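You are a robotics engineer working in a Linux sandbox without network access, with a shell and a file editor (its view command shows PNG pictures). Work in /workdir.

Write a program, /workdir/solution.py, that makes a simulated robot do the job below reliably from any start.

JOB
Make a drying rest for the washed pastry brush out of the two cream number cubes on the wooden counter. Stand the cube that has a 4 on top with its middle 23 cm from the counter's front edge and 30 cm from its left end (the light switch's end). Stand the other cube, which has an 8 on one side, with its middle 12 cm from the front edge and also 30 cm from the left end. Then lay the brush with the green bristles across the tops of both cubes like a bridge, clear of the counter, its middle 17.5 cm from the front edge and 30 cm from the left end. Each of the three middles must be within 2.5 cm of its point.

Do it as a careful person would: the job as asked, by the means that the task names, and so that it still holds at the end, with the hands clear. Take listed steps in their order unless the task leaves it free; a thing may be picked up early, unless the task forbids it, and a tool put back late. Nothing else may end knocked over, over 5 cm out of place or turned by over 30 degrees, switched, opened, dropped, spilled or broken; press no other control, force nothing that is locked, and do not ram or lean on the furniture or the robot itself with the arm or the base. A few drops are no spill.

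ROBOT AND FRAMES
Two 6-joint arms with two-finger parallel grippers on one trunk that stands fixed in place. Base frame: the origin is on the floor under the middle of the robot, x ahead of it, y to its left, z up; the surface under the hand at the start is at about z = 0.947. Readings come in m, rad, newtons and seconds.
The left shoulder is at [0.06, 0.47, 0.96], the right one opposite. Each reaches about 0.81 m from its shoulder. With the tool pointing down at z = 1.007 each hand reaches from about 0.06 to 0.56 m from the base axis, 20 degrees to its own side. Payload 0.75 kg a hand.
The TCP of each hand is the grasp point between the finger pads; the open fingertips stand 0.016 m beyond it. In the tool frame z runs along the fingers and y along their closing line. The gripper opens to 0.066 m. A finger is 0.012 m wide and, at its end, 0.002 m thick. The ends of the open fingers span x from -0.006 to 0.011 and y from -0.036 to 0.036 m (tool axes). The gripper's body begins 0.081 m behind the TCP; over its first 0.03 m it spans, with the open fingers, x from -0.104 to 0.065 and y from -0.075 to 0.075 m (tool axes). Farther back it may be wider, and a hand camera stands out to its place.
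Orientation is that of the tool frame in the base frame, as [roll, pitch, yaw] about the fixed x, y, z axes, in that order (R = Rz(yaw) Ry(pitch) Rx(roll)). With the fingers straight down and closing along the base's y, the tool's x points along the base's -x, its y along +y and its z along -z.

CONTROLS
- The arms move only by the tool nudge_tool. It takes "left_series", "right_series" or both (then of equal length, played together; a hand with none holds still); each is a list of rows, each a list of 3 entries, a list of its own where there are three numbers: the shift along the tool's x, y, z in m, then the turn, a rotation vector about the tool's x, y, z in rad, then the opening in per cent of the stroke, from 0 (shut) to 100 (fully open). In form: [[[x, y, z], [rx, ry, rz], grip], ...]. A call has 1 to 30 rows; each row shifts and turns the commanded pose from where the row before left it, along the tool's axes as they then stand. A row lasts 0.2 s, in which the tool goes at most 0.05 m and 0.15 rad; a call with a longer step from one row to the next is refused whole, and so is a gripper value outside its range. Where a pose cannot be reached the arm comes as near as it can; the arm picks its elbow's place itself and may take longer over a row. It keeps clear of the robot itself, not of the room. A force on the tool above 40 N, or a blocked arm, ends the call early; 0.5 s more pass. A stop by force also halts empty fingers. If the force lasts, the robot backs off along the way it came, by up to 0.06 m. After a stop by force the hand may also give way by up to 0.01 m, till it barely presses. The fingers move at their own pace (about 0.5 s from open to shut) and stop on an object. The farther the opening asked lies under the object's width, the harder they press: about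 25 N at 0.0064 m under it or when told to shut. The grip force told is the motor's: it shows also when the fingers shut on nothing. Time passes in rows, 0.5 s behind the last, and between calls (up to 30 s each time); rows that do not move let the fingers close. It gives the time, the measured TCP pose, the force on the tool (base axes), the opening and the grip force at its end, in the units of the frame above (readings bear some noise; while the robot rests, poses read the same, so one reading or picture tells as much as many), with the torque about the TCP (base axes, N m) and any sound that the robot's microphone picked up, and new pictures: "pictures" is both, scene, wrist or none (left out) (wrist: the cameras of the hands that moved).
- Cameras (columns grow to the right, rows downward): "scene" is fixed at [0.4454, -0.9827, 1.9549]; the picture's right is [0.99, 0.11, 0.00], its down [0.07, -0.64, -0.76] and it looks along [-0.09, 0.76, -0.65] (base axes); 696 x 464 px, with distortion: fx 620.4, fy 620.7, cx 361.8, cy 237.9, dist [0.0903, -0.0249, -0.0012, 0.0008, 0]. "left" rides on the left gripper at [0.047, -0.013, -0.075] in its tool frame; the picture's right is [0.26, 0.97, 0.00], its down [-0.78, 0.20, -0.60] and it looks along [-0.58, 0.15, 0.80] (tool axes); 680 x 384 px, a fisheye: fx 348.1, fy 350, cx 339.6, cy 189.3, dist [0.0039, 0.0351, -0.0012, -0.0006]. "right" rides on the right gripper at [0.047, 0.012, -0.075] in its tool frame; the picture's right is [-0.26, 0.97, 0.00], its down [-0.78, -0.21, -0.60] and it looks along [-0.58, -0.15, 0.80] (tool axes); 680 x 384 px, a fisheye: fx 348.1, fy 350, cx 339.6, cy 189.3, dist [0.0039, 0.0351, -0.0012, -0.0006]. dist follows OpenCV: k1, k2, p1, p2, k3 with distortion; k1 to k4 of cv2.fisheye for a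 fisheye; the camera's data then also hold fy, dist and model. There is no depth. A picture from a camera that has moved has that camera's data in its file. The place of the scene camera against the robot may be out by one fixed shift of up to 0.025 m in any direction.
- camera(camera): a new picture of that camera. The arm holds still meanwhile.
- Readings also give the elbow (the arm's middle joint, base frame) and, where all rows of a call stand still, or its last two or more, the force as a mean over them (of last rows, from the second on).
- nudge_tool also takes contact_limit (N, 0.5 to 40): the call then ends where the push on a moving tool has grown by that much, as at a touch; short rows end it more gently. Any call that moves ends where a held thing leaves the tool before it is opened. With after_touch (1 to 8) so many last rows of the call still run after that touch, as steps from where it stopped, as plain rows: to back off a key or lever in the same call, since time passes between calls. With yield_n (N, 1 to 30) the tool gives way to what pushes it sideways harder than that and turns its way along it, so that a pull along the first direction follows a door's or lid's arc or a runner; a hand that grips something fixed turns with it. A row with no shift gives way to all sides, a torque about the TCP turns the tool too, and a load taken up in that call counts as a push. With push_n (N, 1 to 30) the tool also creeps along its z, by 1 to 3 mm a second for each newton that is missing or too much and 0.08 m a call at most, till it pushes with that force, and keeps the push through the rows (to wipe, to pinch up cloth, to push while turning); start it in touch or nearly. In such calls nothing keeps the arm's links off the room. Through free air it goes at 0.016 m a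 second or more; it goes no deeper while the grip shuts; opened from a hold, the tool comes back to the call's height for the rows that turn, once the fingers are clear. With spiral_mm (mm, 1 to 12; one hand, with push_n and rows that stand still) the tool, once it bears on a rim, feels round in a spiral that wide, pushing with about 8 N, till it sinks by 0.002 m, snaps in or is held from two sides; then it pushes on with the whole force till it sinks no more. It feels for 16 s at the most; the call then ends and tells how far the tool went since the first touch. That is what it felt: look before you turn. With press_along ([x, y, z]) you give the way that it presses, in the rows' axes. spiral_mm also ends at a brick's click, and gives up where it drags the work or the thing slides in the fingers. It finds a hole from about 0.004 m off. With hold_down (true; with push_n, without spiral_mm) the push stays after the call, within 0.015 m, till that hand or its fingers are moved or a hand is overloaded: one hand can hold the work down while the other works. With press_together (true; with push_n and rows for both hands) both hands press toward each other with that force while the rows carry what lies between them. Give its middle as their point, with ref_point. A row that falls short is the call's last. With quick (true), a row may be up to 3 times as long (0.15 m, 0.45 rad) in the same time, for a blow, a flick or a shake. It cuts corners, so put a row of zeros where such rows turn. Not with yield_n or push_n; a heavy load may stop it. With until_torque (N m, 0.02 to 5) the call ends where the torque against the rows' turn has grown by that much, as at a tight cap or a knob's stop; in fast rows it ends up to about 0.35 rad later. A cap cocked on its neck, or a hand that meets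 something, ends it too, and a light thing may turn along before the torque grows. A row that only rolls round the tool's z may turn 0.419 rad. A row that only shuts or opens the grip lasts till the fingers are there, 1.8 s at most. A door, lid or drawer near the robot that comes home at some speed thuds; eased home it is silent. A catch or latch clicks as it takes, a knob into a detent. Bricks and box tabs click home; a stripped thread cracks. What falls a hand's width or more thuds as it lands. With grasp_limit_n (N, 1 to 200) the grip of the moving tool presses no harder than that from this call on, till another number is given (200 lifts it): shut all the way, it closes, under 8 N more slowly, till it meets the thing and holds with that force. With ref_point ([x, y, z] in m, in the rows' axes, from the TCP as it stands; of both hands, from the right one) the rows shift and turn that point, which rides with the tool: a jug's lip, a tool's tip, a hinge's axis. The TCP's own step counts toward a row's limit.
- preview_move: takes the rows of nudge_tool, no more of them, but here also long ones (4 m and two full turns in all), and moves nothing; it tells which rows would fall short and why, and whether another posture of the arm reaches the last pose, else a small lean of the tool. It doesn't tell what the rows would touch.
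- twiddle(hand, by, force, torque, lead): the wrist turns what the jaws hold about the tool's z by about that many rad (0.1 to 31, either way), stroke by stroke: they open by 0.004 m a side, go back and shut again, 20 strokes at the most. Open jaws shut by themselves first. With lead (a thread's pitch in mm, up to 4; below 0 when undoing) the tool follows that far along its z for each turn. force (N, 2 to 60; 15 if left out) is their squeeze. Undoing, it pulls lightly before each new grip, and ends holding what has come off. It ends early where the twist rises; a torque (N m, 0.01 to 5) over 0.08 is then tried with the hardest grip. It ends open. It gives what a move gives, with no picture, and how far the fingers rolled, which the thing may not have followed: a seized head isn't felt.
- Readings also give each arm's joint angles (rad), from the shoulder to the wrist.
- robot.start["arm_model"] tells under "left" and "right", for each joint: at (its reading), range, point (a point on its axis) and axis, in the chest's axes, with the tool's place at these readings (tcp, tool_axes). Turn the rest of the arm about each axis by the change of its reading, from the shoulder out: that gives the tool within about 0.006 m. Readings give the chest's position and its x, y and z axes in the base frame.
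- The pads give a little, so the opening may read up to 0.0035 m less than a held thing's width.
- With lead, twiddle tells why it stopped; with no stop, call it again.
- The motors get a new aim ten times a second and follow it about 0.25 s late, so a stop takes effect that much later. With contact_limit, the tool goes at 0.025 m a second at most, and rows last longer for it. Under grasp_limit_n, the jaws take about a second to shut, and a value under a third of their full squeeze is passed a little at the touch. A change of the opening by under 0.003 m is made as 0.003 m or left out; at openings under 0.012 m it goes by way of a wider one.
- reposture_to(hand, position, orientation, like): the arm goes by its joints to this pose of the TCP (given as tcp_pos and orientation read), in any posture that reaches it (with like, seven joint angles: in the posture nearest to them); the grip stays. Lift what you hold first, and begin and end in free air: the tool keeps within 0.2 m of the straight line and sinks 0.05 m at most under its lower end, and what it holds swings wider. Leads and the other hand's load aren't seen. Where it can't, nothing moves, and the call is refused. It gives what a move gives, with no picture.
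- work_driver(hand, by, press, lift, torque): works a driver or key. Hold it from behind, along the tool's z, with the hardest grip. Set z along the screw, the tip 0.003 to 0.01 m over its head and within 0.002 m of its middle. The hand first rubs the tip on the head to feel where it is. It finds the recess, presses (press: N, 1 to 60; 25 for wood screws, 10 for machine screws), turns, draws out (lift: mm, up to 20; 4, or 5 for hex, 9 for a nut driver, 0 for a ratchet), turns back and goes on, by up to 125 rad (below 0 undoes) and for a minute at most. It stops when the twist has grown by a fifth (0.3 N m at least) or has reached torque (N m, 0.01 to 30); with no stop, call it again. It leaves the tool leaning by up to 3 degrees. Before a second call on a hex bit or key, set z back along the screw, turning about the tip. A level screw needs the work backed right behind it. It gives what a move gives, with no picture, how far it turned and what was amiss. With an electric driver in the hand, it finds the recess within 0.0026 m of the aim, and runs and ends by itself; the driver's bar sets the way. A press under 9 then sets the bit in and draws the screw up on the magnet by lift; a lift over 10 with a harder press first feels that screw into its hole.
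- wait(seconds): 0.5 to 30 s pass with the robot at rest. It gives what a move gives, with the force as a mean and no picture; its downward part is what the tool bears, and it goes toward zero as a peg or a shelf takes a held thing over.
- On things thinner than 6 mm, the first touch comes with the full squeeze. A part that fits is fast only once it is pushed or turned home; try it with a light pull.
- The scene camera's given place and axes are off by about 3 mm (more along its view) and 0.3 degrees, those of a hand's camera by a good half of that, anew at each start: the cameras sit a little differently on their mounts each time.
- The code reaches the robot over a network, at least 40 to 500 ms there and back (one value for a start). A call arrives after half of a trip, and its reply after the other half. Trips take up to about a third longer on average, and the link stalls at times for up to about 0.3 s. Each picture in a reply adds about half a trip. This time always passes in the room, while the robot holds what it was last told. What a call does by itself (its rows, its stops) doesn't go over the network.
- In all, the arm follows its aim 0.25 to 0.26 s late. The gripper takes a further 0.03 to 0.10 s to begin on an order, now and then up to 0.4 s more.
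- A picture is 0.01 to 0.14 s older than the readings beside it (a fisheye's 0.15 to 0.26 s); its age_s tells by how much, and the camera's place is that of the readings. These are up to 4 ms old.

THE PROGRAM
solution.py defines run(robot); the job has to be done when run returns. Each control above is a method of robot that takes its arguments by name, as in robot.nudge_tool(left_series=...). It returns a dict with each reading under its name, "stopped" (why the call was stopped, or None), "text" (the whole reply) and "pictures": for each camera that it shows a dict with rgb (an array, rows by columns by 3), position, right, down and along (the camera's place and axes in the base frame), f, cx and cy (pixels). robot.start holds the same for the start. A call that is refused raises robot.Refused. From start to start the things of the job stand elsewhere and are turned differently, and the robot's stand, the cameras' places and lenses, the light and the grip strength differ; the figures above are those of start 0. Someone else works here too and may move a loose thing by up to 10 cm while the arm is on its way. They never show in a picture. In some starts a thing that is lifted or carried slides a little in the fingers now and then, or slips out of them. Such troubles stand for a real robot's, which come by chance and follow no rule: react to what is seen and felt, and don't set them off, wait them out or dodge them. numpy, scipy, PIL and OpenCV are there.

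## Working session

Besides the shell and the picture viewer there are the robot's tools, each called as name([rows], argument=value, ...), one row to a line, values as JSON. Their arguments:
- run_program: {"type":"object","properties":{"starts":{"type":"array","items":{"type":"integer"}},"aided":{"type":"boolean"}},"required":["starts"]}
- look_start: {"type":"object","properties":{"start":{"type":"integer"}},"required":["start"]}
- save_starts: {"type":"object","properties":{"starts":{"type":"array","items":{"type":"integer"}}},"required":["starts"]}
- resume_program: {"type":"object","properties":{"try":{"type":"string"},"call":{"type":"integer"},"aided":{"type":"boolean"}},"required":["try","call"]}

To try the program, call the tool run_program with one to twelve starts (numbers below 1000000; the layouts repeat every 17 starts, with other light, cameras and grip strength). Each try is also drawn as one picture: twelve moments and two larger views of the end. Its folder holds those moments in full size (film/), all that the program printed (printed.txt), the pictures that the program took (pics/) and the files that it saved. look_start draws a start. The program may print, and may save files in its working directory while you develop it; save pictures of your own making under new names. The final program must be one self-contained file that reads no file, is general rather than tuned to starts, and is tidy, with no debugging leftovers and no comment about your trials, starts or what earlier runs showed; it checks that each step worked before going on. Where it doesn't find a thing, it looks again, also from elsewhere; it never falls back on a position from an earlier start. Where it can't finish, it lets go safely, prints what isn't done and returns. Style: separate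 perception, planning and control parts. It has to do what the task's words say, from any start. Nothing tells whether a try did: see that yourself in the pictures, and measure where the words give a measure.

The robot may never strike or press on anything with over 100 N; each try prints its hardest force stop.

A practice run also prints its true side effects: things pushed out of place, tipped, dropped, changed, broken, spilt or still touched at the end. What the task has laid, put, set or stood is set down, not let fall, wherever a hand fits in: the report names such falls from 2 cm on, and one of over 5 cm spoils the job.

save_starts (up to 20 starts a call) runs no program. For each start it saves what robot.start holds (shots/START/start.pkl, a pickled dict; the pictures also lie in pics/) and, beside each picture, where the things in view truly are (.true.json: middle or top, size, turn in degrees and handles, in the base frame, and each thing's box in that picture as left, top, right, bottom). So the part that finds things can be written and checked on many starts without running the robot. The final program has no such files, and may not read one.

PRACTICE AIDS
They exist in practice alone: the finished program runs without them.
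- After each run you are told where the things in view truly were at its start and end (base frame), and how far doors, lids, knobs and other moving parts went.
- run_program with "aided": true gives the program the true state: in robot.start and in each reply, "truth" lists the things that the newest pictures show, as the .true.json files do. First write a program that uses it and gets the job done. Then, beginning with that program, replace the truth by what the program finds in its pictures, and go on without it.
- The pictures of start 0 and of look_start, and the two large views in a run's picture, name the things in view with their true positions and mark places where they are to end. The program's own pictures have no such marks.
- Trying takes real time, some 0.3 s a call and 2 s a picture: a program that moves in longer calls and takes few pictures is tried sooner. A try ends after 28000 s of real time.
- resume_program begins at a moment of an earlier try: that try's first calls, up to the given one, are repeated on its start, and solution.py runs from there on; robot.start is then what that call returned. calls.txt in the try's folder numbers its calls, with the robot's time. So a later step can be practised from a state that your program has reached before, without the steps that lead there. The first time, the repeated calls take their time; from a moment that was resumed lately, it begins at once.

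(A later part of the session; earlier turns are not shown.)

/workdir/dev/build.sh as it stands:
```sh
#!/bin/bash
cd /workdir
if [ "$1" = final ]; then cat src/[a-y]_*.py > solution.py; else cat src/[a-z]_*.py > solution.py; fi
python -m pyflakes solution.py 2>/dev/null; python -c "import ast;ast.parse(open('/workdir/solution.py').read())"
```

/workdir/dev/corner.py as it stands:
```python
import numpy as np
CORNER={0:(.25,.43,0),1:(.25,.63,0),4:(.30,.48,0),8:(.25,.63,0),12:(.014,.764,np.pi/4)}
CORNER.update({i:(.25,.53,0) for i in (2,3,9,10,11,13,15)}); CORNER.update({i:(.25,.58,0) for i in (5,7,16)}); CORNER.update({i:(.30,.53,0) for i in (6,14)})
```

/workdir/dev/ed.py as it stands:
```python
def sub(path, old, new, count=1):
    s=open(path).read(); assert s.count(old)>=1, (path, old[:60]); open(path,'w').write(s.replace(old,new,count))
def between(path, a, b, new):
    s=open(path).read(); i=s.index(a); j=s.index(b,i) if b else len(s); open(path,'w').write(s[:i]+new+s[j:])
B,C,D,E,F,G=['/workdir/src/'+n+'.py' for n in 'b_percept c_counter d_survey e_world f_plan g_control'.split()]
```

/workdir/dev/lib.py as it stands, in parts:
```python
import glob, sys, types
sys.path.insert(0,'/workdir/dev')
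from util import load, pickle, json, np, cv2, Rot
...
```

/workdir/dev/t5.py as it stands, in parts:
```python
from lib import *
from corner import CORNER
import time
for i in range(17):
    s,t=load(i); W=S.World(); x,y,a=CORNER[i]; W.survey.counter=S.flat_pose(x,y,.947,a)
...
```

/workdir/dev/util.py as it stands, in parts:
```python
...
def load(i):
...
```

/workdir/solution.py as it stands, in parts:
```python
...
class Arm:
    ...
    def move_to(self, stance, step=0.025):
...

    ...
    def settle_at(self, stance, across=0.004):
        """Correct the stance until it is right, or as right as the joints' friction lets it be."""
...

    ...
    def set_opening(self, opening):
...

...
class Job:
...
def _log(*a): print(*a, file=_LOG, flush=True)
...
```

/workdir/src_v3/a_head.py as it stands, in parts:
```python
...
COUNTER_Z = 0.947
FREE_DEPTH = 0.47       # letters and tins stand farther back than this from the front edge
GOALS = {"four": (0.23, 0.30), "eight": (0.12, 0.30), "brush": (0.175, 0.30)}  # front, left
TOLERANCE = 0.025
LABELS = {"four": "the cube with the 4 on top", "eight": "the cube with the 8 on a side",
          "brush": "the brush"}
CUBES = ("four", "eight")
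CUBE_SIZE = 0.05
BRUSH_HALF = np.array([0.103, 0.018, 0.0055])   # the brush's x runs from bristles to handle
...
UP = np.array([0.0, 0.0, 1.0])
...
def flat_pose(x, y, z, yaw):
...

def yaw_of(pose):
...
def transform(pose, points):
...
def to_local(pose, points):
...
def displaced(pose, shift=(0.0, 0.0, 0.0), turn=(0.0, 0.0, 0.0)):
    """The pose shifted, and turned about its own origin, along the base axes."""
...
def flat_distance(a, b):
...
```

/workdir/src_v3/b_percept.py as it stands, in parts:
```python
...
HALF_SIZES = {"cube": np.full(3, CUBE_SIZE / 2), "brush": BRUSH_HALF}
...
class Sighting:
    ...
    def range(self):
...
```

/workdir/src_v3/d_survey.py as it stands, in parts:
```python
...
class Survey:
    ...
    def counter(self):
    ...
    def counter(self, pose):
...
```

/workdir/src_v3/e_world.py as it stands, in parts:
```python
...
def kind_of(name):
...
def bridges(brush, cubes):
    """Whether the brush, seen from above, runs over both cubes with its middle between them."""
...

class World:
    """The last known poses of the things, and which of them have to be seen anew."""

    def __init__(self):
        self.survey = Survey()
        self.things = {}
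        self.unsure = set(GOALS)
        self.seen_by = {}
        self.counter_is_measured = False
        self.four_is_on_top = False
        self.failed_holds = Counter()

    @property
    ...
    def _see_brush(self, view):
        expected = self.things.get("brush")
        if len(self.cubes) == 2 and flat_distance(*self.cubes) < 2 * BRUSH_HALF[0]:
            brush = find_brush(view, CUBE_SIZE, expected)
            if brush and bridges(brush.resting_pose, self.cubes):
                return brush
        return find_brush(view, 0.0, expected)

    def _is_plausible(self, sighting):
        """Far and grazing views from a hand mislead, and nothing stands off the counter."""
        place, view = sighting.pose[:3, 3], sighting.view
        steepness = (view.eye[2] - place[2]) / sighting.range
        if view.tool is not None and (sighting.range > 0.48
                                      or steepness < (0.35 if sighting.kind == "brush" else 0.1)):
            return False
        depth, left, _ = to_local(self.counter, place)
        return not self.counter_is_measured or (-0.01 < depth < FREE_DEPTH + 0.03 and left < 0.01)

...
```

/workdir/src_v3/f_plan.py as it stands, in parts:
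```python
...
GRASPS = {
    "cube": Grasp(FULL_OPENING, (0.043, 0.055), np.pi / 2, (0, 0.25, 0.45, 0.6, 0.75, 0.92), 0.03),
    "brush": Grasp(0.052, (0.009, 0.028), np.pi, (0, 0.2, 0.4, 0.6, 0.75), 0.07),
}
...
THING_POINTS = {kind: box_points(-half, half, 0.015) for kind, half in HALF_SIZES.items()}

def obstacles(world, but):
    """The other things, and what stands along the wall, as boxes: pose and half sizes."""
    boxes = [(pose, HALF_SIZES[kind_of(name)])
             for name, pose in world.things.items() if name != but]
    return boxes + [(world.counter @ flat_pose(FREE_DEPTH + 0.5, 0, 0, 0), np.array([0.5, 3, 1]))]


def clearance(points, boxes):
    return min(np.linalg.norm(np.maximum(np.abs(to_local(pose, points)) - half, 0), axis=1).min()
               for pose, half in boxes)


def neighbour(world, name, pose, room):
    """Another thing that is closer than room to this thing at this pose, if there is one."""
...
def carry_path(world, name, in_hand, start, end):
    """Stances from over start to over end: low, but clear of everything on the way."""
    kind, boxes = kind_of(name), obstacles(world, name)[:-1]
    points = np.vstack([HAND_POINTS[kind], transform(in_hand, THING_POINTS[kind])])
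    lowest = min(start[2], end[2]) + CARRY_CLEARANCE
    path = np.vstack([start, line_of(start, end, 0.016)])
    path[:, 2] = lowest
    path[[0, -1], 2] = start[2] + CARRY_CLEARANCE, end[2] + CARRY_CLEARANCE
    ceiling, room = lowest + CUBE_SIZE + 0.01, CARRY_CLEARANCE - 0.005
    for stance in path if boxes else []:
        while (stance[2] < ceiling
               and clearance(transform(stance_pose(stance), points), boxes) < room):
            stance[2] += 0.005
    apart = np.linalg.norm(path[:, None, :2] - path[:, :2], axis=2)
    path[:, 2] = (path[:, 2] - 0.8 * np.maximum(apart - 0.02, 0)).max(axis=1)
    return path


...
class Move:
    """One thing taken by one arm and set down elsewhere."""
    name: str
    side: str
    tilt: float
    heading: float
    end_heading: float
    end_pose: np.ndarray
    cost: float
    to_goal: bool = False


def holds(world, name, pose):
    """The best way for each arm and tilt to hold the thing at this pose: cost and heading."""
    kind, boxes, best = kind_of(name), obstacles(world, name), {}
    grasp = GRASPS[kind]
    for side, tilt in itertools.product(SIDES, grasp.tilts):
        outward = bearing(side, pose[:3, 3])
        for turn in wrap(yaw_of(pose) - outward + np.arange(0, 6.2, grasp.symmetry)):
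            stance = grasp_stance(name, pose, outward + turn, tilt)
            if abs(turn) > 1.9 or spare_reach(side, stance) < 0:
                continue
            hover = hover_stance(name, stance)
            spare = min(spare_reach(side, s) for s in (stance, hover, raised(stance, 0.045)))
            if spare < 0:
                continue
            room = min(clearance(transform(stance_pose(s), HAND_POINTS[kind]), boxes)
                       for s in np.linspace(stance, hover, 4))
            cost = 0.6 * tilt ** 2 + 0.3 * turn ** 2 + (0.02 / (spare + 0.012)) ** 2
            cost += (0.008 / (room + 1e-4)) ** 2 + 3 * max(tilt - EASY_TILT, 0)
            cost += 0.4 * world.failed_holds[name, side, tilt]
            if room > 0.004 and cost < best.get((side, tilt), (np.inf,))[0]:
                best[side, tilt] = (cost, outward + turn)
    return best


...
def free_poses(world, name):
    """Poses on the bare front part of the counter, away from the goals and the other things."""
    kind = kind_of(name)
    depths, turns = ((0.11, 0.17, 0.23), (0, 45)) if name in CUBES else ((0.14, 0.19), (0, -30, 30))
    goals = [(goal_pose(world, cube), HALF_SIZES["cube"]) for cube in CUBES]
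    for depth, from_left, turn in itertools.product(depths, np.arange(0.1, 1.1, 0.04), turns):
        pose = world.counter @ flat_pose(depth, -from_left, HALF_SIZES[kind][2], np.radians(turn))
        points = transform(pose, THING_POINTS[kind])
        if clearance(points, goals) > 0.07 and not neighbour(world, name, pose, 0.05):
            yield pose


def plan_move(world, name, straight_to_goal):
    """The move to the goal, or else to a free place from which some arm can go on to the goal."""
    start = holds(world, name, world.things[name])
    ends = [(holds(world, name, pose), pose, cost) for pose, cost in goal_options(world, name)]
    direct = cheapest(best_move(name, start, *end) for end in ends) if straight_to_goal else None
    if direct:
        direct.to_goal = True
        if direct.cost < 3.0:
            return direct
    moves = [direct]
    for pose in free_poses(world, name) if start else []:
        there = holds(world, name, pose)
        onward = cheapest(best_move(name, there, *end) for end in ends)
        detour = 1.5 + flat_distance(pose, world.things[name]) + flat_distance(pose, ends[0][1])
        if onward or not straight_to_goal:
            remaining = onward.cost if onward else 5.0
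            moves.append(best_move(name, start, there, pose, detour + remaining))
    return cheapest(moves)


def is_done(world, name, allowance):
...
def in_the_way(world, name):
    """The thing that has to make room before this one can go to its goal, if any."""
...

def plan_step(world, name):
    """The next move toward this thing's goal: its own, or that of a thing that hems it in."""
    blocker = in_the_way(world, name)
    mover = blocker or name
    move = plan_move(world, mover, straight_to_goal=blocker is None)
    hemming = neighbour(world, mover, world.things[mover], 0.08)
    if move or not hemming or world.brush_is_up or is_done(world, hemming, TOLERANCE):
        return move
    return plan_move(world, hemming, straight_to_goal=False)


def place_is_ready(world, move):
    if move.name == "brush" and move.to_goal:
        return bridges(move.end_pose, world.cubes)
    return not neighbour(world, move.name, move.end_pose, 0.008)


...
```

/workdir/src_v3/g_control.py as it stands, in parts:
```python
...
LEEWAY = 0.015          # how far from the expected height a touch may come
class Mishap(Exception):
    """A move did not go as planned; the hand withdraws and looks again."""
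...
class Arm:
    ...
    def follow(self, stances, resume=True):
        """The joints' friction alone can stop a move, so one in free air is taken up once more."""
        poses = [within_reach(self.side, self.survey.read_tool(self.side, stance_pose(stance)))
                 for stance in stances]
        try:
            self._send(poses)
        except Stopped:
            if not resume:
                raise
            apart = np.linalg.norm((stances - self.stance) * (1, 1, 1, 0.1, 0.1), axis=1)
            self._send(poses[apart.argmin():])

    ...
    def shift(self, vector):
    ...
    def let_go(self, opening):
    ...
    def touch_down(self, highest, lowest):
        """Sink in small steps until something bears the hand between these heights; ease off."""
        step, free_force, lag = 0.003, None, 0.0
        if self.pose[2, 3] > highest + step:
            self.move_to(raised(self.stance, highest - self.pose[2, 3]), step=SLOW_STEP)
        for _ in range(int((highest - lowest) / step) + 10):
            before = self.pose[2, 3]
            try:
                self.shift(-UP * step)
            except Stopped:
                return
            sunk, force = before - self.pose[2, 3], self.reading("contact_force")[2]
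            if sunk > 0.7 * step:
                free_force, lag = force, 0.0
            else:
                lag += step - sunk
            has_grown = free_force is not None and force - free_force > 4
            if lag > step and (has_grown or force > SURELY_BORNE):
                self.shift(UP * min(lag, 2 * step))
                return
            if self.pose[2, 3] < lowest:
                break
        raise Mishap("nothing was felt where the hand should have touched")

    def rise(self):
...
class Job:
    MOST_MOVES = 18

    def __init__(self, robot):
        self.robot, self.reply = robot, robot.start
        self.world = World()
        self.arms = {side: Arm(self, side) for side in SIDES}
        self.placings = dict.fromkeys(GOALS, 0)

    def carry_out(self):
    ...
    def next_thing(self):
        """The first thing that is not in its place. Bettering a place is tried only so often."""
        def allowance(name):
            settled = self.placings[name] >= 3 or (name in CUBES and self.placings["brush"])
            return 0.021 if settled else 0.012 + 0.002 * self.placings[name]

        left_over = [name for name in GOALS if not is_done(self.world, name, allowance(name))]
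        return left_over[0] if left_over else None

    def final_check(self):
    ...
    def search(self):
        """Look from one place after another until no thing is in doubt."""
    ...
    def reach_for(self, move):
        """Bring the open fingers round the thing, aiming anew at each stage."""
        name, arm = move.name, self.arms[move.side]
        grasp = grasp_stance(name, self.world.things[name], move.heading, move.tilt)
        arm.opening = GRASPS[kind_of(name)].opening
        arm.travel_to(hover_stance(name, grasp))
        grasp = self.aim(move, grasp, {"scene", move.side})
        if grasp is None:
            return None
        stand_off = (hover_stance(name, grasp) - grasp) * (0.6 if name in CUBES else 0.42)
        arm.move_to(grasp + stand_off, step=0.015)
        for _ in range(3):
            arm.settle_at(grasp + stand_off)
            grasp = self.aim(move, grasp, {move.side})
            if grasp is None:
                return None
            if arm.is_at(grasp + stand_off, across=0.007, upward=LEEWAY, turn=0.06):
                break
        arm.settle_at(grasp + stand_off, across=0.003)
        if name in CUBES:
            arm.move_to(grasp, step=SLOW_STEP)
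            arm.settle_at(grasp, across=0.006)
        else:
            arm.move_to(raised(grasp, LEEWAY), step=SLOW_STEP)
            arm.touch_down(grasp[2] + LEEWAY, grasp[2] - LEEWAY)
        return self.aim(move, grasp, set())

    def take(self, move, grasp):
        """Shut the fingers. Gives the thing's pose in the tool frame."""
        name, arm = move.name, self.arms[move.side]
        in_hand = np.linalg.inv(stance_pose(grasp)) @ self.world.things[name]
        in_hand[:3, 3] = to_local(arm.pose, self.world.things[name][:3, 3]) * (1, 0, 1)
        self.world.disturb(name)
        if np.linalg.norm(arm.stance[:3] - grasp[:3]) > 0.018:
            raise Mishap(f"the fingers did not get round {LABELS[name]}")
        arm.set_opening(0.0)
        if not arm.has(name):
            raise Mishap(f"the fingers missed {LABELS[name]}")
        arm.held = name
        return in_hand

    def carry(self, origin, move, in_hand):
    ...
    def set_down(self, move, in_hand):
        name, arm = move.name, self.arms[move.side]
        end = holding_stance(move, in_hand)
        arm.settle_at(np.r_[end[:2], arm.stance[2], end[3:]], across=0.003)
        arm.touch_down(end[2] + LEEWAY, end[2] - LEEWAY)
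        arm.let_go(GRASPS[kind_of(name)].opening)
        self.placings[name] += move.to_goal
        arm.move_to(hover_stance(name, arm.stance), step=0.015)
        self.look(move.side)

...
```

run_program(starts=[102,103,104,105,109], aided=true)

```text
start 102: the program ran to its end; ended at 249 s after 182 calls; force stops 0; side effects: none; picture: runs/015_start102/film.png
truly, at the start (base frame, m): left date cube middle [0.499, 0.268, 0.972], turned -129.0 degrees; fridge counter top [0.52, -0.4, 0.947], turned -180.0 degrees; right date cube middle [0.483, -0.214, 0.972], turned 141.0 degrees; pastry brush middle [0.417, -0.102, 0.953], turned 180.0 degrees
truly, at the end (base frame, m): left date cube middle [0.481, 0.134, 0.972], turned -89.0 degrees; fridge counter top [0.52, -0.4, 0.947], turned -180.0 degrees; right date cube middle [0.373, 0.138, 0.972], turned 151.0 degrees; pastry brush middle [0.42, 0.139, 1.003], turned 178.0 degrees
truly, parts that move: kitty tin lid turns from 0 (shut) to 80 (open) degrees: -0 at the start, -0 to -0 on the way, -0 at the end; left freezer door turns from 0 (shut) to 102 (open) degrees: 0 at the start, 0 to 0 on the way, 0 at the end

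start 103: the program ran to its end; ended at 171 s after 141 calls; force stops 0; side effects: none; picture: runs/015_start103/film.png
truly, at the start (base frame, m): left date cube middle [0.442, 0.489, 0.972], turned 167.0 degrees; fridge counter top [0.52, -0.2, 0.947], turned -180.0 degrees; right date cube middle [0.423, -0.011, 0.972], turned 2.0 degrees; pastry brush middle [0.36, 0.187, 0.953], turned 180.0 degrees
truly, at the end (base frame, m): left date cube middle [0.478, 0.328, 0.972], turned -179.0 degrees; fridge counter top [0.52, -0.2, 0.947], turned -180.0 degrees; right date cube middle [0.362, 0.33, 0.972], turned 92.0 degrees; pastry brush middle [0.422, 0.332, 1.003], turned 179.0 degrees
truly, parts that move: kitty tin lid turns from 0 (shut) to 80 (open) degrees: -0 at the start, -0 to -0 on the way, -0 at the end

start 104: the program ran to its end; ended at 205 s after 145 calls; force stops 0; side effects: none; picture: runs/015_start104/film.png
truly, at the start (base frame, m): left date cube middle [0.514, 0.382, 0.972], turned -170.0 degrees; fridge counter top [0.52, -0.3, 0.947], turned -180.0 degrees; right date cube middle [0.495, -0.045, 0.972], turned -170.0 degrees; pastry brush middle [0.46, 0.068, 0.953], turned 180.0 degrees
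truly, at the end (base frame, m): left date cube middle [0.483, 0.23, 0.972], turned 180.0 degrees; fridge counter top [0.52, -0.3, 0.947], turned -180.0 degrees; right date cube middle [0.372, 0.232, 0.972], turned -91.0 degrees; pastry brush middle [0.488, 0.159, 0.953], turned 179.0 degrees; leaflet middle [0.652, -0.182, 0.948], its own corners [[0.6, -0.065, 0.947], [0.56, -0.271, 0.947], [0.705, -0.299, 0.947], [0.744, -0.093, 0.956]], 100% lying open
truly, parts that move: kitty tin lid turns from 0 (shut) to 80 (open) degrees: -0 at the start, -0 to -0 on the way, -0 at the end
Stopping: no arm can bring the brush to its place.
Not done: the brush is not known to be in its place.

start 105: the program ran to its end; ended at 261 s after 184 calls; force stops 0; side effects: none; picture: runs/015_start105/film.png
truly, at the start (base frame, m): left date cube middle [0.541, 0.373, 0.972], turned -94.0 degrees; right date cube middle [0.496, -0.06, 0.972], turned 59.0 degrees; pastry brush middle [0.422, 0.066, 0.953], turned 180.0 degrees
truly, at the end (base frame, m): left date cube middle [0.478, 0.225, 0.972], turned -92.0 degrees; right date cube middle [0.365, 0.232, 0.972], turned 87.0 degrees; pastry brush middle [0.422, 0.231, 1.003], turned 176.0 degrees
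truly, parts that move: left freezer door turns from 0 (shut) to 102 (open) degrees: 0 at the start, 0 to 0 on the way, 0 at the end; kitty tin lid turns from 0 (shut) to 80 (open) degrees: -0 at the start, -0 to -0 on the way, -0 at the end

start 109: the program ran to its end; ended at 230 s after 181 calls; force stops 0; side effects: none; picture: runs/015_start109/film.png
truly, at the start (base frame, m): left date cube middle [0.517, 0.433, 0.972], turned 45.0 degrees; fridge counter top [0.52, -0.25, 0.947], turned -180.0 degrees; right date cube middle [0.461, -0.076, 0.972], turned 53.0 degrees; pastry brush middle [0.367, 0.158, 0.953], turned 180.0 degrees
truly, at the end (base frame, m): left date cube middle [0.485, 0.277, 0.972], turned 90.0 degrees; fridge counter top [0.52, -0.25, 0.947], turned -180.0 degrees; right date cube middle [0.366, 0.284, 0.972], turned 90.0 degrees; pastry brush middle [0.425, 0.285, 1.003], turned 177.0 degrees
truly, parts that move: kitty tin lid turns from 0 (shut) to 80 (open) degrees: -0 at the start, -0 to -0 on the way, -0 at the end
```

```bash
cd /workdir && cat > dev/t16.py <<'E'
import glob,re,sys
for f in sorted(glob.glob('runs/*/log.txt')):
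    if not re.search(r'runs/(%s)'%sys.argv[1],f): continue
    L=open(f).read().split('\n')
    for i,l in enumerate(L):
        if l.startswith('TRANSFER brush'):
            j=i+1; ph=''; pre=[]; post=[]; down=[]
            while j<len(L) and not L[j].startswith(('TRANSFER','WITHDRAW','FINAL')):
                if L[j].startswith(('TOUCH_DOWN','TAKE','SET_DOWN')): ph={'':'T','S':'S'}.get(ph,ph) if L[j].startswith('TOUCH') else L[j][0].replace('T','K')
                m=re.search(r' n(\d+) d(\d+) read \[(.*?)\] h(\S+) t(\S+) F\[(.*?)\] w([\d.]+)',L[j])
                if m:
                    z=float(m[3].split()[2]); r=(z,float(m[7]),float(m[6].split(',')[2]))
                    {'T':pre,'K':post,'S':down}.get(ph,[]).append(r)
                j+=1
            if post: print(f[5:-8].ljust(13),l[15:24].ljust(9),'z',[p[0] for p in pre[-3:]],post[0][0],'w',[p[1] for p in post],[p[1] for p in down[-4:-2]],'set',[p[0] for p in down[-2:-1]],'SLIP' if post[-1][1]<5 else '')
E
python dev/t16.py '009|010|013|015'
```

```text
009_start34   right t34 z [967.0, 967.0, 967.0] 967.0 w [16.6, 16.6, 16.6, 16.6, 16.6, 16.6] [16.6, 16.6] set [967.9] 
009_start34   left t34  z [966.3, 966.1, 966.1] 965.8 w [17.6, 17.6, 17.6, 17.6] [17.6, 17.6] set [1014.7] 
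009_start35   left t11  z [964.5, 964.6, 964.6] 964.9 w [18.5, 18.5, 18.5, 18.5] [18.5, 18.5] set [1011.8] 
009_start36   left t23  z [966.1, 966.0, 966.1] 966.0 w [17.4, 17.4, 17.4, 17.4, 17.4] [17.4, 17.4] set [1016.3] 
009_start37   left t34  z [963.7, 963.5, 963.6] 963.6 w [16.7, 16.7, 16.7, 16.7, 16.7] [16.6, 16.6] set [1010.6] 
009_start38   left t34  z [958.2, 958.2, 958.1] 958.2 w [17.4, 17.4, 17.4, 17.4, 17.4, 17.4] [17.4, 17.4] set [959.8] 
009_start38   left t23  z [962.8, 962.7, 962.8] 962.6 w [18.0, 18.0, 18.0, 18.0, 18.0, 18.0] [18.0, 18.0] set [1010.0] 
009_start43   left t11  z [965.5, 965.5, 965.5] 965.4 w [17.8, 17.8, 17.8, 17.8] [17.8, 17.8] set [1016.3] 
009_start44   left t11  z [965.6, 965.6, 965.7] 965.5 w [17.6, 17.6, 17.6, 17.6] [17.6, 17.6] set [1015.7] 
009_start46   left t0 h z [963.2, 963.0, 963.1] 962.7 w [18.4, 18.4, 18.4, 18.4] [18.4, 18.4] set [1012.7] 
009_start47   left t23  z [968.6, 968.6, 968.6] 968.6 w [17.3, 17.3, 17.3, 17.3, 17.3, 17.3] [17.3, 17.3] set [1018.3] 
009_start48   left t23  z [964.0, 963.9, 963.9] 963.8 w [17.6, 17.6, 17.6, 17.6, 17.6] [17.4, 17.4] set [1014.0] 
010_start39   left t11  z [964.2, 964.3, 964.4] 964.5 w [18.0, 18.0, 18.0, 18.0, 18.0] [18.0, 18.0] set [1014.8] 
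010_start40   left t11  z [965.3, 965.2, 965.3] 965.3 w [17.8, 17.8, 17.8, 17.8, 17.8] [17.8, 17.8] set [1016.7] 
010_start41   left t11  z [963.5, 963.6, 963.6] 963.7 w [17.4, 17.4, 17.4, 17.4, 17.4] [17.4, 17.4] set [1013.9] 
010_start42   left t23  z [962.8, 962.7, 962.8] 962.7 w [17.2, 17.2, 17.2, 17.2, 17.2] [17.2, 17.2] set [1011.7] 
010_start45   left t11  z [965.9, 965.0, 965.0] 964.6 w [17.8, 17.8, 16.6, 16.6] [16.6, 16.6] set [1015.4] 
010_start49   left t11  z [965.5, 965.6, 965.6] 965.3 w [18.6, 18.6, 18.6, 18.6, 18.6] [18.6, 18.6] set [1015.6] 
010_start50   left t11  z [965.4, 965.3, 965.4] 965.4 w [18.6, 18.6, 18.6, 18.6, 18.6] [18.6, 18.6] set [1014.8] 
010_start51   right t34 z [967.4, 967.1, 967.2] 967.1 w [17.2, 17.2, 17.2, 17.2, 17.2, 17.2] [17.2, 17.2] set [968.2] 
010_start51   left t23  z [965.0, 965.1, 965.1] 964.9 w [17.5, 17.5, 17.5, 17.5, 17.5] [17.5, 17.5] set [1015.8] 
010_start55   left t23  z [961.0, 960.9, 961.1] 961.0 w [17.2, 17.2, 17.2, 17.2, 17.2, 17.2] [17.2, 17.2] set [961.1] 
010_start55   left t11  z [964.0, 964.0, 964.1] 963.8 w [17.5, 17.5, 17.5, 17.5, 17.5] [17.5, 17.5] set [1013.1] 
010_start63   left t11  z [963.5, 963.4, 963.5] 963.9 w [18.3, 18.3, 18.3, 18.3, 18.3] [18.3, 18.3] set [1013.5] 
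010_start65   left t23  z [963.7, 963.5, 963.6] 963.8 w [18.1, 18.1, 0.0] [] set [] SLIP
010_start65   left t11  z [963.5, 963.5, 963.6] 963.6 w [18.2, 18.2, 18.2, 18.2] [18.2, 18.2] set [1014.2] 
010_start72   left t43  z [955.8, 955.5, 955.4] 955.9 w [18.7, 0.0] [] set [] SLIP
010_start72   left t43  z [956.2, 956.2, 956.1] 955.9 w [18.2, 0.0] [] set [] SLIP
010_start72   left t43  z [956.0, 955.8, 955.8] 956.1 w [17.9, 17.9, 17.9, 17.9, 17.9] [17.9, 17.9] set [1006.7] 
013_start52   left t0 h z [963.1, 963.0, 963.0] 962.8 w [18.2, 18.2, 18.2, 18.2] [18.2, 18.2] set [1013.3] 
013_start53   left t23  z [965.7, 965.7, 965.8] 965.8 w [17.2, 17.2, 17.2, 17.2, 17.2] [17.2, 17.2] set [1016.1] 
013_start54   left t23  z [965.1, 965.2, 965.2] 964.9 w [17.8, 17.8, 17.8, 17.8, 17.8] [17.8, 17.8] set [1014.0] 
013_start56   left t11  z [964.4, 964.4, 964.4] 964.3 w [18.2, 18.2, 18.2, 18.2, 0.0] [] set [] SLIP
013_start56   left t0 h z [964.4, 964.3, 964.4] 964.4 w [18.8, 18.0, 18.0, 18.0, 18.0] [18.0, 18.0] set [1014.9] 
013_start57   left t23  z [967.8, 967.7, 967.7] 967.7 w [17.3, 17.3, 17.3, 17.3, 17.3] [17.3, 17.3] set [1019.4] 
013_start58   left t11  z [963.8, 963.9, 963.9] 963.9 w [18.1, 17.9, 17.9, 17.9, 17.9] [17.9, 17.9] set [1013.5] 
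013_start59   left t23  z [962.9, 962.8, 962.8] 962.8 w [16.8, 16.8, 16.8, 16.8] [16.8, 16.8] set [1012.0] 
013_start60   left t11  z [965.5, 965.5, 965.5] 965.5 w [17.5, 17.5, 17.5, 16.6, 16.6] [16.6, 16.6] set [1016.6] 
013_start61   left t11  z [965.2, 965.3, 965.4] 965.3 w [17.8, 17.8, 17.8, 17.8, 17.8] [17.8, 17.8] set [1015.6] 
013_start62   left t11  z [964.8, 964.9, 965.0] 964.8 w [17.5, 17.5, 17.5, 17.5] [17.5, 17.5] set [1015.0] 
013_start64   left t23  z [968.3, 968.2, 968.3] 968.3 w [17.7, 17.7, 17.7, 17.7, 17.7] [17.7, 17.7] set [1018.3] 
013_start66   left t11  z [965.2, 965.2, 965.3] 965.2 w [17.4, 17.0, 17.0, 17.0] [17.0, 17.0] set [1015.3] 
015_start102  right t34 z [967.3, 967.1, 967.1] 967.0 w [17.3, 17.3, 17.3, 17.3, 16.6, 16.6] [16.6, 16.6] set [968.0] 
015_start102  left t34  z [966.1, 966.0, 966.0] 965.7 w [17.3, 16.9, 16.9, 16.9, 16.9] [16.9, 16.9] set [1016.2] 
015_start103  left t0 h z [962.5, 962.6, 962.6] 962.6 w [18.5, 18.5, 18.5, 18.5, 18.5] [18.5, 18.5] set [1012.9] 
015_start105  left t23  z [965.1, 965.0, 965.0] 965.0 w [17.9, 17.9, 17.9, 17.9, 17.9] [17.9, 17.9] set [1013.6] 
015_start109  left t0 h z [962.4, 962.4, 962.4] 962.5 w [18.8, 18.8, 18.8, 18.8, 18.8] [18.8, 18.8] set [1013.0] 
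```

```bash
cd /workdir && cat > /tmp/e.py <<'E'
import sys; sys.path.insert(0,'/workdir/dev')
from ed import *
# planning
between(F,'def obstacles(world, but):','def clearance(','''def obstacles(world, but):
    """The things but those named, and what stands along the wall, as boxes: pose and half sizes."""
    boxes = [(pose, HALF_SIZES[kind_of(name)])
             for name, pose in world.things.items() if name not in but]
    return boxes + [(world.counter @ flat_pose(FREE_DEPTH + 0.5, 0, 0, 0), np.array([0.5, 3, 1]))]


''')
sub(F,'obstacles(world, name)[:-1]','obstacles(world, [name])[:-1]')
sub(F,'''def holds(world, name, pose):
    """The best way for each arm and tilt to hold the thing at this pose: cost and heading."""
    kind, boxes, best = kind_of(name), obstacles(world, name), {}
''','''def holds(world, name, pose, ignoring=()):
    """The best way for each arm and tilt to hold the thing at this pose: cost and heading."""
    below = CUBES if pose[2, 3] > COUNTER_Z + CUBE_SIZE else ()
    kind, boxes, best = kind_of(name), obstacles(world, [name, *ignoring, *below]), {}
''')
sub(F,'''    to_goal: bool = False
''','''    to_goal: bool = False
    frees: str = None   # the thing that this move makes room for
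''')
between(F,'def plan_step(world, name):','def place_is_ready','''def hemming(world, name):
    """The thing to move aside so that a hand can get at this one. Steps are undone last first."""
    others = [other for other in reversed(GOALS) if other != name]
    for removed in ([others[0]], [others[1]], others):
        if holds(world, name, world.things[name], ignoring=removed):
            is_later_done = removed == ["four"] and is_done(world, "eight", TOLERANCE)
            return "eight" if is_later_done and name != "eight" else removed[0]
    return None


def plan_step(world, name):
    """The next move toward this thing's goal: its own, or that of a thing that hinders it."""
    blocker = in_the_way(world, name) if world.hemmed in (None, name) else world.hemmed
    mover = blocker or name
    move = plan_move(world, mover, straight_to_goal=blocker is None)
    other = None if move or world.brush_is_up else hemming(world, mover)
    aside = other and plan_move(world, other, straight_to_goal=False)
    return replace(aside, frees=mover) if aside else move


''')
# world
sub(E,'''        self.failed_holds = Counter()
''','''        self.lifted = set()     # taken up and not properly set down since
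        self.hemmed = None      # the thing that others have been moved aside for
        self.failed_holds = Counter()
''')
sub(E,'''            if brush and bridges(brush.resting_pose, self.cubes):
                return brush
''','''            if brush and is_borne(brush.resting_pose, self.cubes):
                return brush
''')
sub(E,'''        if len(self.cubes) == 2 and flat_distance(*self.cubes) < 2 * BRUSH_HALF[0]:
''','''        if expected is not None and any(flat_distance(expected, c) < 0.15 for c in self.cubes):
''')
sub(E,'''class World:''','''def is_borne(brush, cubes):
    """Whether the brush could lie level on top of the cubes, or balanced on one of them."""
    return bridges(brush, cubes) or any(flat_distance(brush, cube) < 0.035 for cube in cubes)


class World:''')
# control
sub(G,'''        """Sink in small steps until something bears the hand between these heights; ease off."""''',
 '''        """Sink in small steps between these heights. Tells whether something bore the hand."""''')
sub(G,'''            except Stopped:
                return
            sunk,''','''            except Stopped:
                return True
            sunk,''')
sub(G,'''                self.shift(UP * min(lag, 2 * step))
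                return
''','''                self.shift(UP * min(lag, 2 * step))
                return True
''')
sub(G,'''        raise Mishap("nothing was felt where the hand should have touched")
''','''        return False
''')
sub(G,'''            arm.touch_down(grasp[2] + LEEWAY, grasp[2] - LEEWAY)
''','''            arm.touch_down(grasp[2] + LEEWAY, grasp[2] - LEEWAY / (1 + self.world.brush_is_up))
''')
sub(G,'''        arm.touch_down(end[2] + LEEWAY, end[2] - LEEWAY)
        arm.let_go(GRASPS[kind_of(name)].opening)
''','''        if not arm.touch_down(end[2] + LEEWAY, end[2] - LEEWAY):
            raise Mishap(f"nothing was felt under {LABELS[name]}")
        arm.let_go(GRASPS[kind_of(name)].opening)
        self.world.lifted.discard(name)
        self.world.hemmed = move.frees
''')
sub(G,'''        arm.held = name
''','''        arm.held = name
        self.world.lifted.add(name)
''')
sub(G,'''        """The first thing that is not in its place. Bettering a place is tried only so often."""''',
 '''        """The first thing not yet set down in its place. Bettering a place is tried only so often."""'''.replace("Bettering a place is tried only so often","A place is bettered only so often"))
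sub(G,'''        left_over = [name for name in GOALS if not is_done(self.world, name, allowance(name))]
''','''        left_over = [name for name in GOALS
                     if name in self.world.lifted or not is_done(self.world, name, allowance(name))]
''')
sub(G,'MOST_MOVES = 18','MOST_MOVES = 30')
E
python /tmp/e.py && cat > dev/t17.py <<'E'
"""Offline: random shift of the next thing at a random stage; does the planner get through?"""
from lib import *
from corner import CORNER
import sys, collections
from multiprocessing import Pool
K=(('four','left date cube'),('eight','right date cube'),('brush','pastry brush'))
def one(seed):
    r=np.random.default_rng(seed); i=seed%17
    s,t=load(i); W=S.World(); x,y,a=CORNER[i]; W.survey.counter=S.flat_pose(x,y,.947,a)
    for n,k in K: W.things[n]=S.flat_pose(*t[k]['centre'],np.radians(t[k]['yaw']+180))
    who=sys.argv[1]; moved=False; o=''; info=''
    for _ in range(24):
        n=next((n for n in S.GOALS if not S.is_done(W,n,.02)),None)
        if n is None: return seed,True,o,info
        tgt='brush' if who=='drop' else who
        if n==tgt and not moved:
            moved=True
            for _ in range(200):
                if who=='drop':
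                    l=S.to_local(W.counter,W.things[n][:3,3]); side=np.sign(l[1]+.3)
                    p=W.counter@S.flat_pose(.175+r.uniform(-.06,.06),-.3+side*r.uniform(.03,.1),.0055,r.normal(0,.2))
                else:
                    d=r.uniform(.03,.1); b=r.uniform(0,6.28); p=S.displaced(W.things[n],(d*np.cos(b),d*np.sin(b),0),(0,0,r.normal(0,.15)))
                l=S.to_local(W.counter,S.transform(p,S.THING_POINTS[S.kind_of(n)]))
                if not S.neighbour(W,n,p,.002) and l[:,0].min()>0 and l[:,0].max()<.45 and l[:,1].max()<0: break
            W.things[n]=p; l=S.to_local(W.counter,p[:3,3]); info='(%.3f,%.3f) yaw %.0f base %s'%(l[0],-l[1],np.degrees(S.yaw_of(p)),p[:2,3].round(2))
        m=S.plan_step(W,n)
        if m is None: return seed,False,o+' FAIL '+n,info
        o+=' %s%s%s'%(m.name[0],m.side[0],'' if m.to_goal else '>')
        W.things[m.name]=S.displaced(m.end_pose,(*r.normal(0,.003,2),0)); W.hemmed=m.frees
    return seed,False,o+' LOOP',info
with Pool(8) as P: R=P.map(one,range(int(sys.argv[2])))
print('ok',sum(r[1] for r in R),'of',len(R),collections.Counter(len(r[2].split()) for r in R if r[1]))
for r in [r for r in R if not r[1]][:14]: print(r[0]%17,r[2],r[3])
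E
dev/build.sh final && python dev/lint.py; nproc; cd dev && export OMP_NUM_THREADS=1 OPENBLAS_NUM_THREADS=1 && for w in drop brush four eight; do echo == $w; timeout 280 python t17.py $w 136; done
```

```text
unused globals ['run']
attr never read {'orange', 'green'}
2
== drop
ok 135 of 136 Counter({4: 40, 3: 33, 6: 23, 7: 20, 9: 11, 8: 8})
4  bl> fl el el> fl> el> el> el> el> el> el> el> el> el> el> el> el> el> el> el> el> el> el> el> LOOP (0.226,0.251) yaw -4 base [0.53 0.23]
== brush
ok 136 of 136 Counter({4: 73, 3: 53, 7: 4, 5: 2, 8: 2, 6: 2})
== four
ok 136 of 136 Counter({4: 80, 3: 56})
== eight
ok 133 of 136 Counter({4: 68, 3: 58, 5: 5, 7: 2})
4  bl> fl FAIL eight (0.349,0.480) yaw 58 base [ 0.65 -0.  ]
4  bl> fl FAIL eight (0.330,0.511) yaw 69 base [ 0.63 -0.03]
9  fl FAIL eight (0.317,0.513) yaw 176 base [0.57 0.02]
```

```bash
cd /workdir && cat > /tmp/e.py <<'E'
import sys; sys.path.insert(0,'/workdir/dev')
from ed import *
between(F,'def hemming(world, name):','def place_is_ready','''def hemming(world, name):
    """The thing to move aside so that a hand can get at this one. Steps are undone last first."""
    pose, others = world.things[name], [other for other in reversed(GOALS) if other != name]
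    for removed in (others[:1], others[1:], others):
        if len(holds(world, name, pose, ignoring=removed)) > len(holds(world, name, pose)):
            is_later_done = name != "eight" and is_done(world, "eight", TOLERANCE)
            return "eight" if removed == ["four"] and is_later_done else removed[0]
    return None


def plan_step(world, name):
    """The next move toward this thing's goal: its own, or that of a thing that hinders it."""
    blocker = in_the_way(world, name) if world.hemmed in (None, name) else world.hemmed
    mover = blocker or name
    move = plan_move(world, mover, straight_to_goal=blocker is None)
    other = None if move or world.brush_is_up else hemming(world, mover)
    aside = other and plan_move(world, other, straight_to_goal=False, away_from=mover)
    return replace(aside, frees=mover) if aside else move


''')
sub(F,'def plan_move(world, name, straight_to_goal):','def plan_move(world, name, straight_to_goal, away_from=None):')
sub(F,'''        if onward or not straight_to_goal:
''','''        if away_from:
            detour += 20 * max(0.2 - flat_distance(pose, world.things[away_from]), 0)
        if onward or not straight_to_goal:
''')
sub(F,'''    depths, turns = ((0.11, 0.17, 0.23), (0, 45)) if name in CUBES else ((0.14, 0.19), (0, -30, 30))
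''','''    depths = (0.11, 0.17, 0.23) if name in CUBES else (0.14, 0.19)
    turns = (0, 45) if name in CUBES else (0, -30, 30, -55, 55)
''')
E
python /tmp/e.py; dev/build.sh final; cd dev; export OMP_NUM_THREADS=1 OPENBLAS_NUM_THREADS=1; sed -i 's/Pool(8)/Pool(2)/' t17.py; timeout 500 python t17.py drop 204; python t5.py | cut -c1-150 | grep -e '->'
```

```text
ok 202 of 204 Counter({4: 61, 3: 50, 6: 34, 7: 30, 9: 15, 8: 12})
4  bl> fl el el> fl> FAIL four (0.194,0.239) yaw 0 base [0.49 0.24]
4  bl> fl el el> fl> FAIL four (0.226,0.251) yaw -4 base [0.53 0.23]
0  | f l t26 h-39>-0 c0.5 | e r t43 h51>60 c2.8 | b r t34 h-0>0 c4.1 ->(0.14,0.42) | b l t34 h0>0 c1.1 0.6s [0.09, 0.11, 0.14, 0.08]
2  | f l t14 h10>0 c0.3 | e r t34 h10>45 c3.6 ->(0.11,0.58) | e l t34 h-45>0 c0.7 | b l t23 h-0>-0 c0.8 0.7s [0.13, 0.12, 0.18, 0.11]
3  | f l t14 h-4>0 c0.3 | e r t34 h59>45 c3.3 ->(0.11,0.58) | e l t34 h-45>0 c0.7 | b l t23 h-0>-0 c0.7 0.7s [0.13, 0.12, 0.18, 0.11]
4  | b l t34 h-0>0 c3.0 ->(0.14,0.18) | f l t34 h-54>0 c0.9 | e l t53 h-25>0 c3.6 | b l t11 h0>0 c0.5 1.1s [0.08, 0.08, 0.13, 0.06]
6  | f l t26 h-21>-0 c0.4 | e r t26 h77>45 c3.5 ->(0.11,0.58) | e l t34 h-45>0 c0.9 | b l t23 h-0>0 c0.7 0.7s [0.11, 0.08, 0.15, 0.07]
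7  | f l t14 h-45>-0 c0.4 | e r t26 h53>45 c2.8 ->(0.11,0.58) | e l t26 h-45>0 c0.5 | b l t0 h-0>0 c0.4 0.8s [0.15, 0.12, 0.19, 0.12]
8  | f l t14 h-0>0 c0.2 | e r t26 h14>45 c3.0 ->(0.11,0.62) | e l t26 h-45>0 c0.4 | b l t23 h-0>-0 c0.5 0.7s [0.16, 0.11, 0.19, 0.12]
11  | f l t14 h-3>0 c0.3 | e r t26 h8>45 c3.0 ->(0.11,0.54) | e l t26 h-45>0 c0.5 | b l t11 h-0>-0 c0.6 0.8s [0.13, 0.12, 0.18, 0.11]
14  | b l t11 h-0>30 c2.8 ->(0.14,0.10) | f l t14 h-26>-0 c0.4 | e l t43 h-48>0 c2.1 | b l t11 h30>0 c0.4 0.4s [0.11, 0.08, 0.15, 0.07]
15  | f l t14 h-36>0 c0.3 | e r t26 h66>45 c2.9 ->(0.11,0.54) | e l t26 h-45>0 c0.5 | b l t11 h-0>-0 c0.5 0.8s [0.13, 0.12, 0.18, 0.11]
```

```bash
cd /workdir/dev; export OMP_NUM_THREADS=1 OPENBLAS_NUM_THREADS=1; sed -i "s/o+=' %s%s%s'%(m.name\[0\],m.side\[0\],'' if m.to_goal else '>')/l=S.to_local(W.counter,m.end_pose[:3,3]); o+=' %s%s%s'%(m.name[0],m.side[0],'' if m.to_goal else '>%.2f,%.2f,t%.0f'%(l[0],-l[1],np.degrees(m.tilt)))/; s/range(int(sys.argv\[2\]))/eval(sys.argv[2])/" t17.py; timeout 500 python t17.py drop "range(4,340,17)"
```

```text
ok 18 of 20 Counter({4: 13, 7: 5})
4  bl>0.14,0.18,t34 fl el el>0.11,0.46,t26 fl>0.11,0.10,t26 FAIL four (0.194,0.239) yaw 0 base [0.49 0.24]
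4  bl>0.14,0.18,t34 fl el el>0.11,0.10,t14 fl>0.11,0.46,t34 FAIL four (0.226,0.251) yaw -4 base [0.53 0.23]
```

```bash
cd /workdir && cat > /tmp/e.py <<'E'
import sys; sys.path.insert(0,'/workdir/dev')
from ed import *
sub(F,'not neighbour(world, name, pose, 0.05):\n            yield pose','not neighbour(world, name, pose, 0.025):\n            yield pose')
sub(F,'''        if away_from:
''','''        if neighbour(world, name, pose, 0.05):
            detour += 1.0
        if away_from:
''')
E
python /tmp/e.py; dev/build.sh final; cd dev; export OMP_NUM_THREADS=1 OPENBLAS_NUM_THREADS=1; timeout 200 python t17.py drop "range(4,680,17)";  timeout 350 python t17.py drop "range(1000,1136)"
```

```text
ok 40 of 40 Counter({4: 28, 7: 7, 9: 5})
ok 136 of 136 Counter({4: 40, 3: 37, 6: 21, 7: 20, 9: 12, 8: 6})
```

```bash
cd /workdir && cat > src/zz_drop.py <<'E'


# ---- development only: let the brush go beside or over the cubes, once ----
_set_down = Job.set_down
_state = {"done": False}
def _drop(self, move, in_hand):
    if move.name == "brush" and move.to_goal and not _state["done"]:
        _state["done"] = True
        r = np.random.default_rng(); arm = self.arms[move.side]
        off = np.array([r.uniform(-0.03, 0.03), -r.uniform(*DROP_RANGE), 0])
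        _log("DROP at", (off * 1e3).round())
        st = arm.stance; st[:3] += self.world.counter[:3, :3] @ off; st[3] += r.normal(0, 0.06)
        arm.move_to(st, step=0.01); arm.settle_at(st)
        carried = arm.pose @ in_hand
        self.world.things["brush"] = flat_pose(*carried[:2, 3], move.end_pose[2, 3], yaw_of(carried))
        arm.set_opening(0.035)
    return _set_down(self, move, in_hand)
Job.set_down = _drop
DROP_RANGE = (0.012, 0.048)
E
cat > dev/build.sh <<'E'
#!/bin/bash
cd /workdir
case "$1" in final) cat src/[a-y]_*.py;; drop) cat src/[a-z]_*.py src/zz_drop.py;; *) cat src/[a-z]_*.py;; esac > solution.py
python -c "import ast;ast.parse(open('/workdir/solution.py').read())"
E
dev/build.sh drop; tail -3 solution.py
```

```text
    return _set_down(self, move, in_hand)
Job.set_down = _drop
DROP_RANGE = (0.012, 0.048)
```

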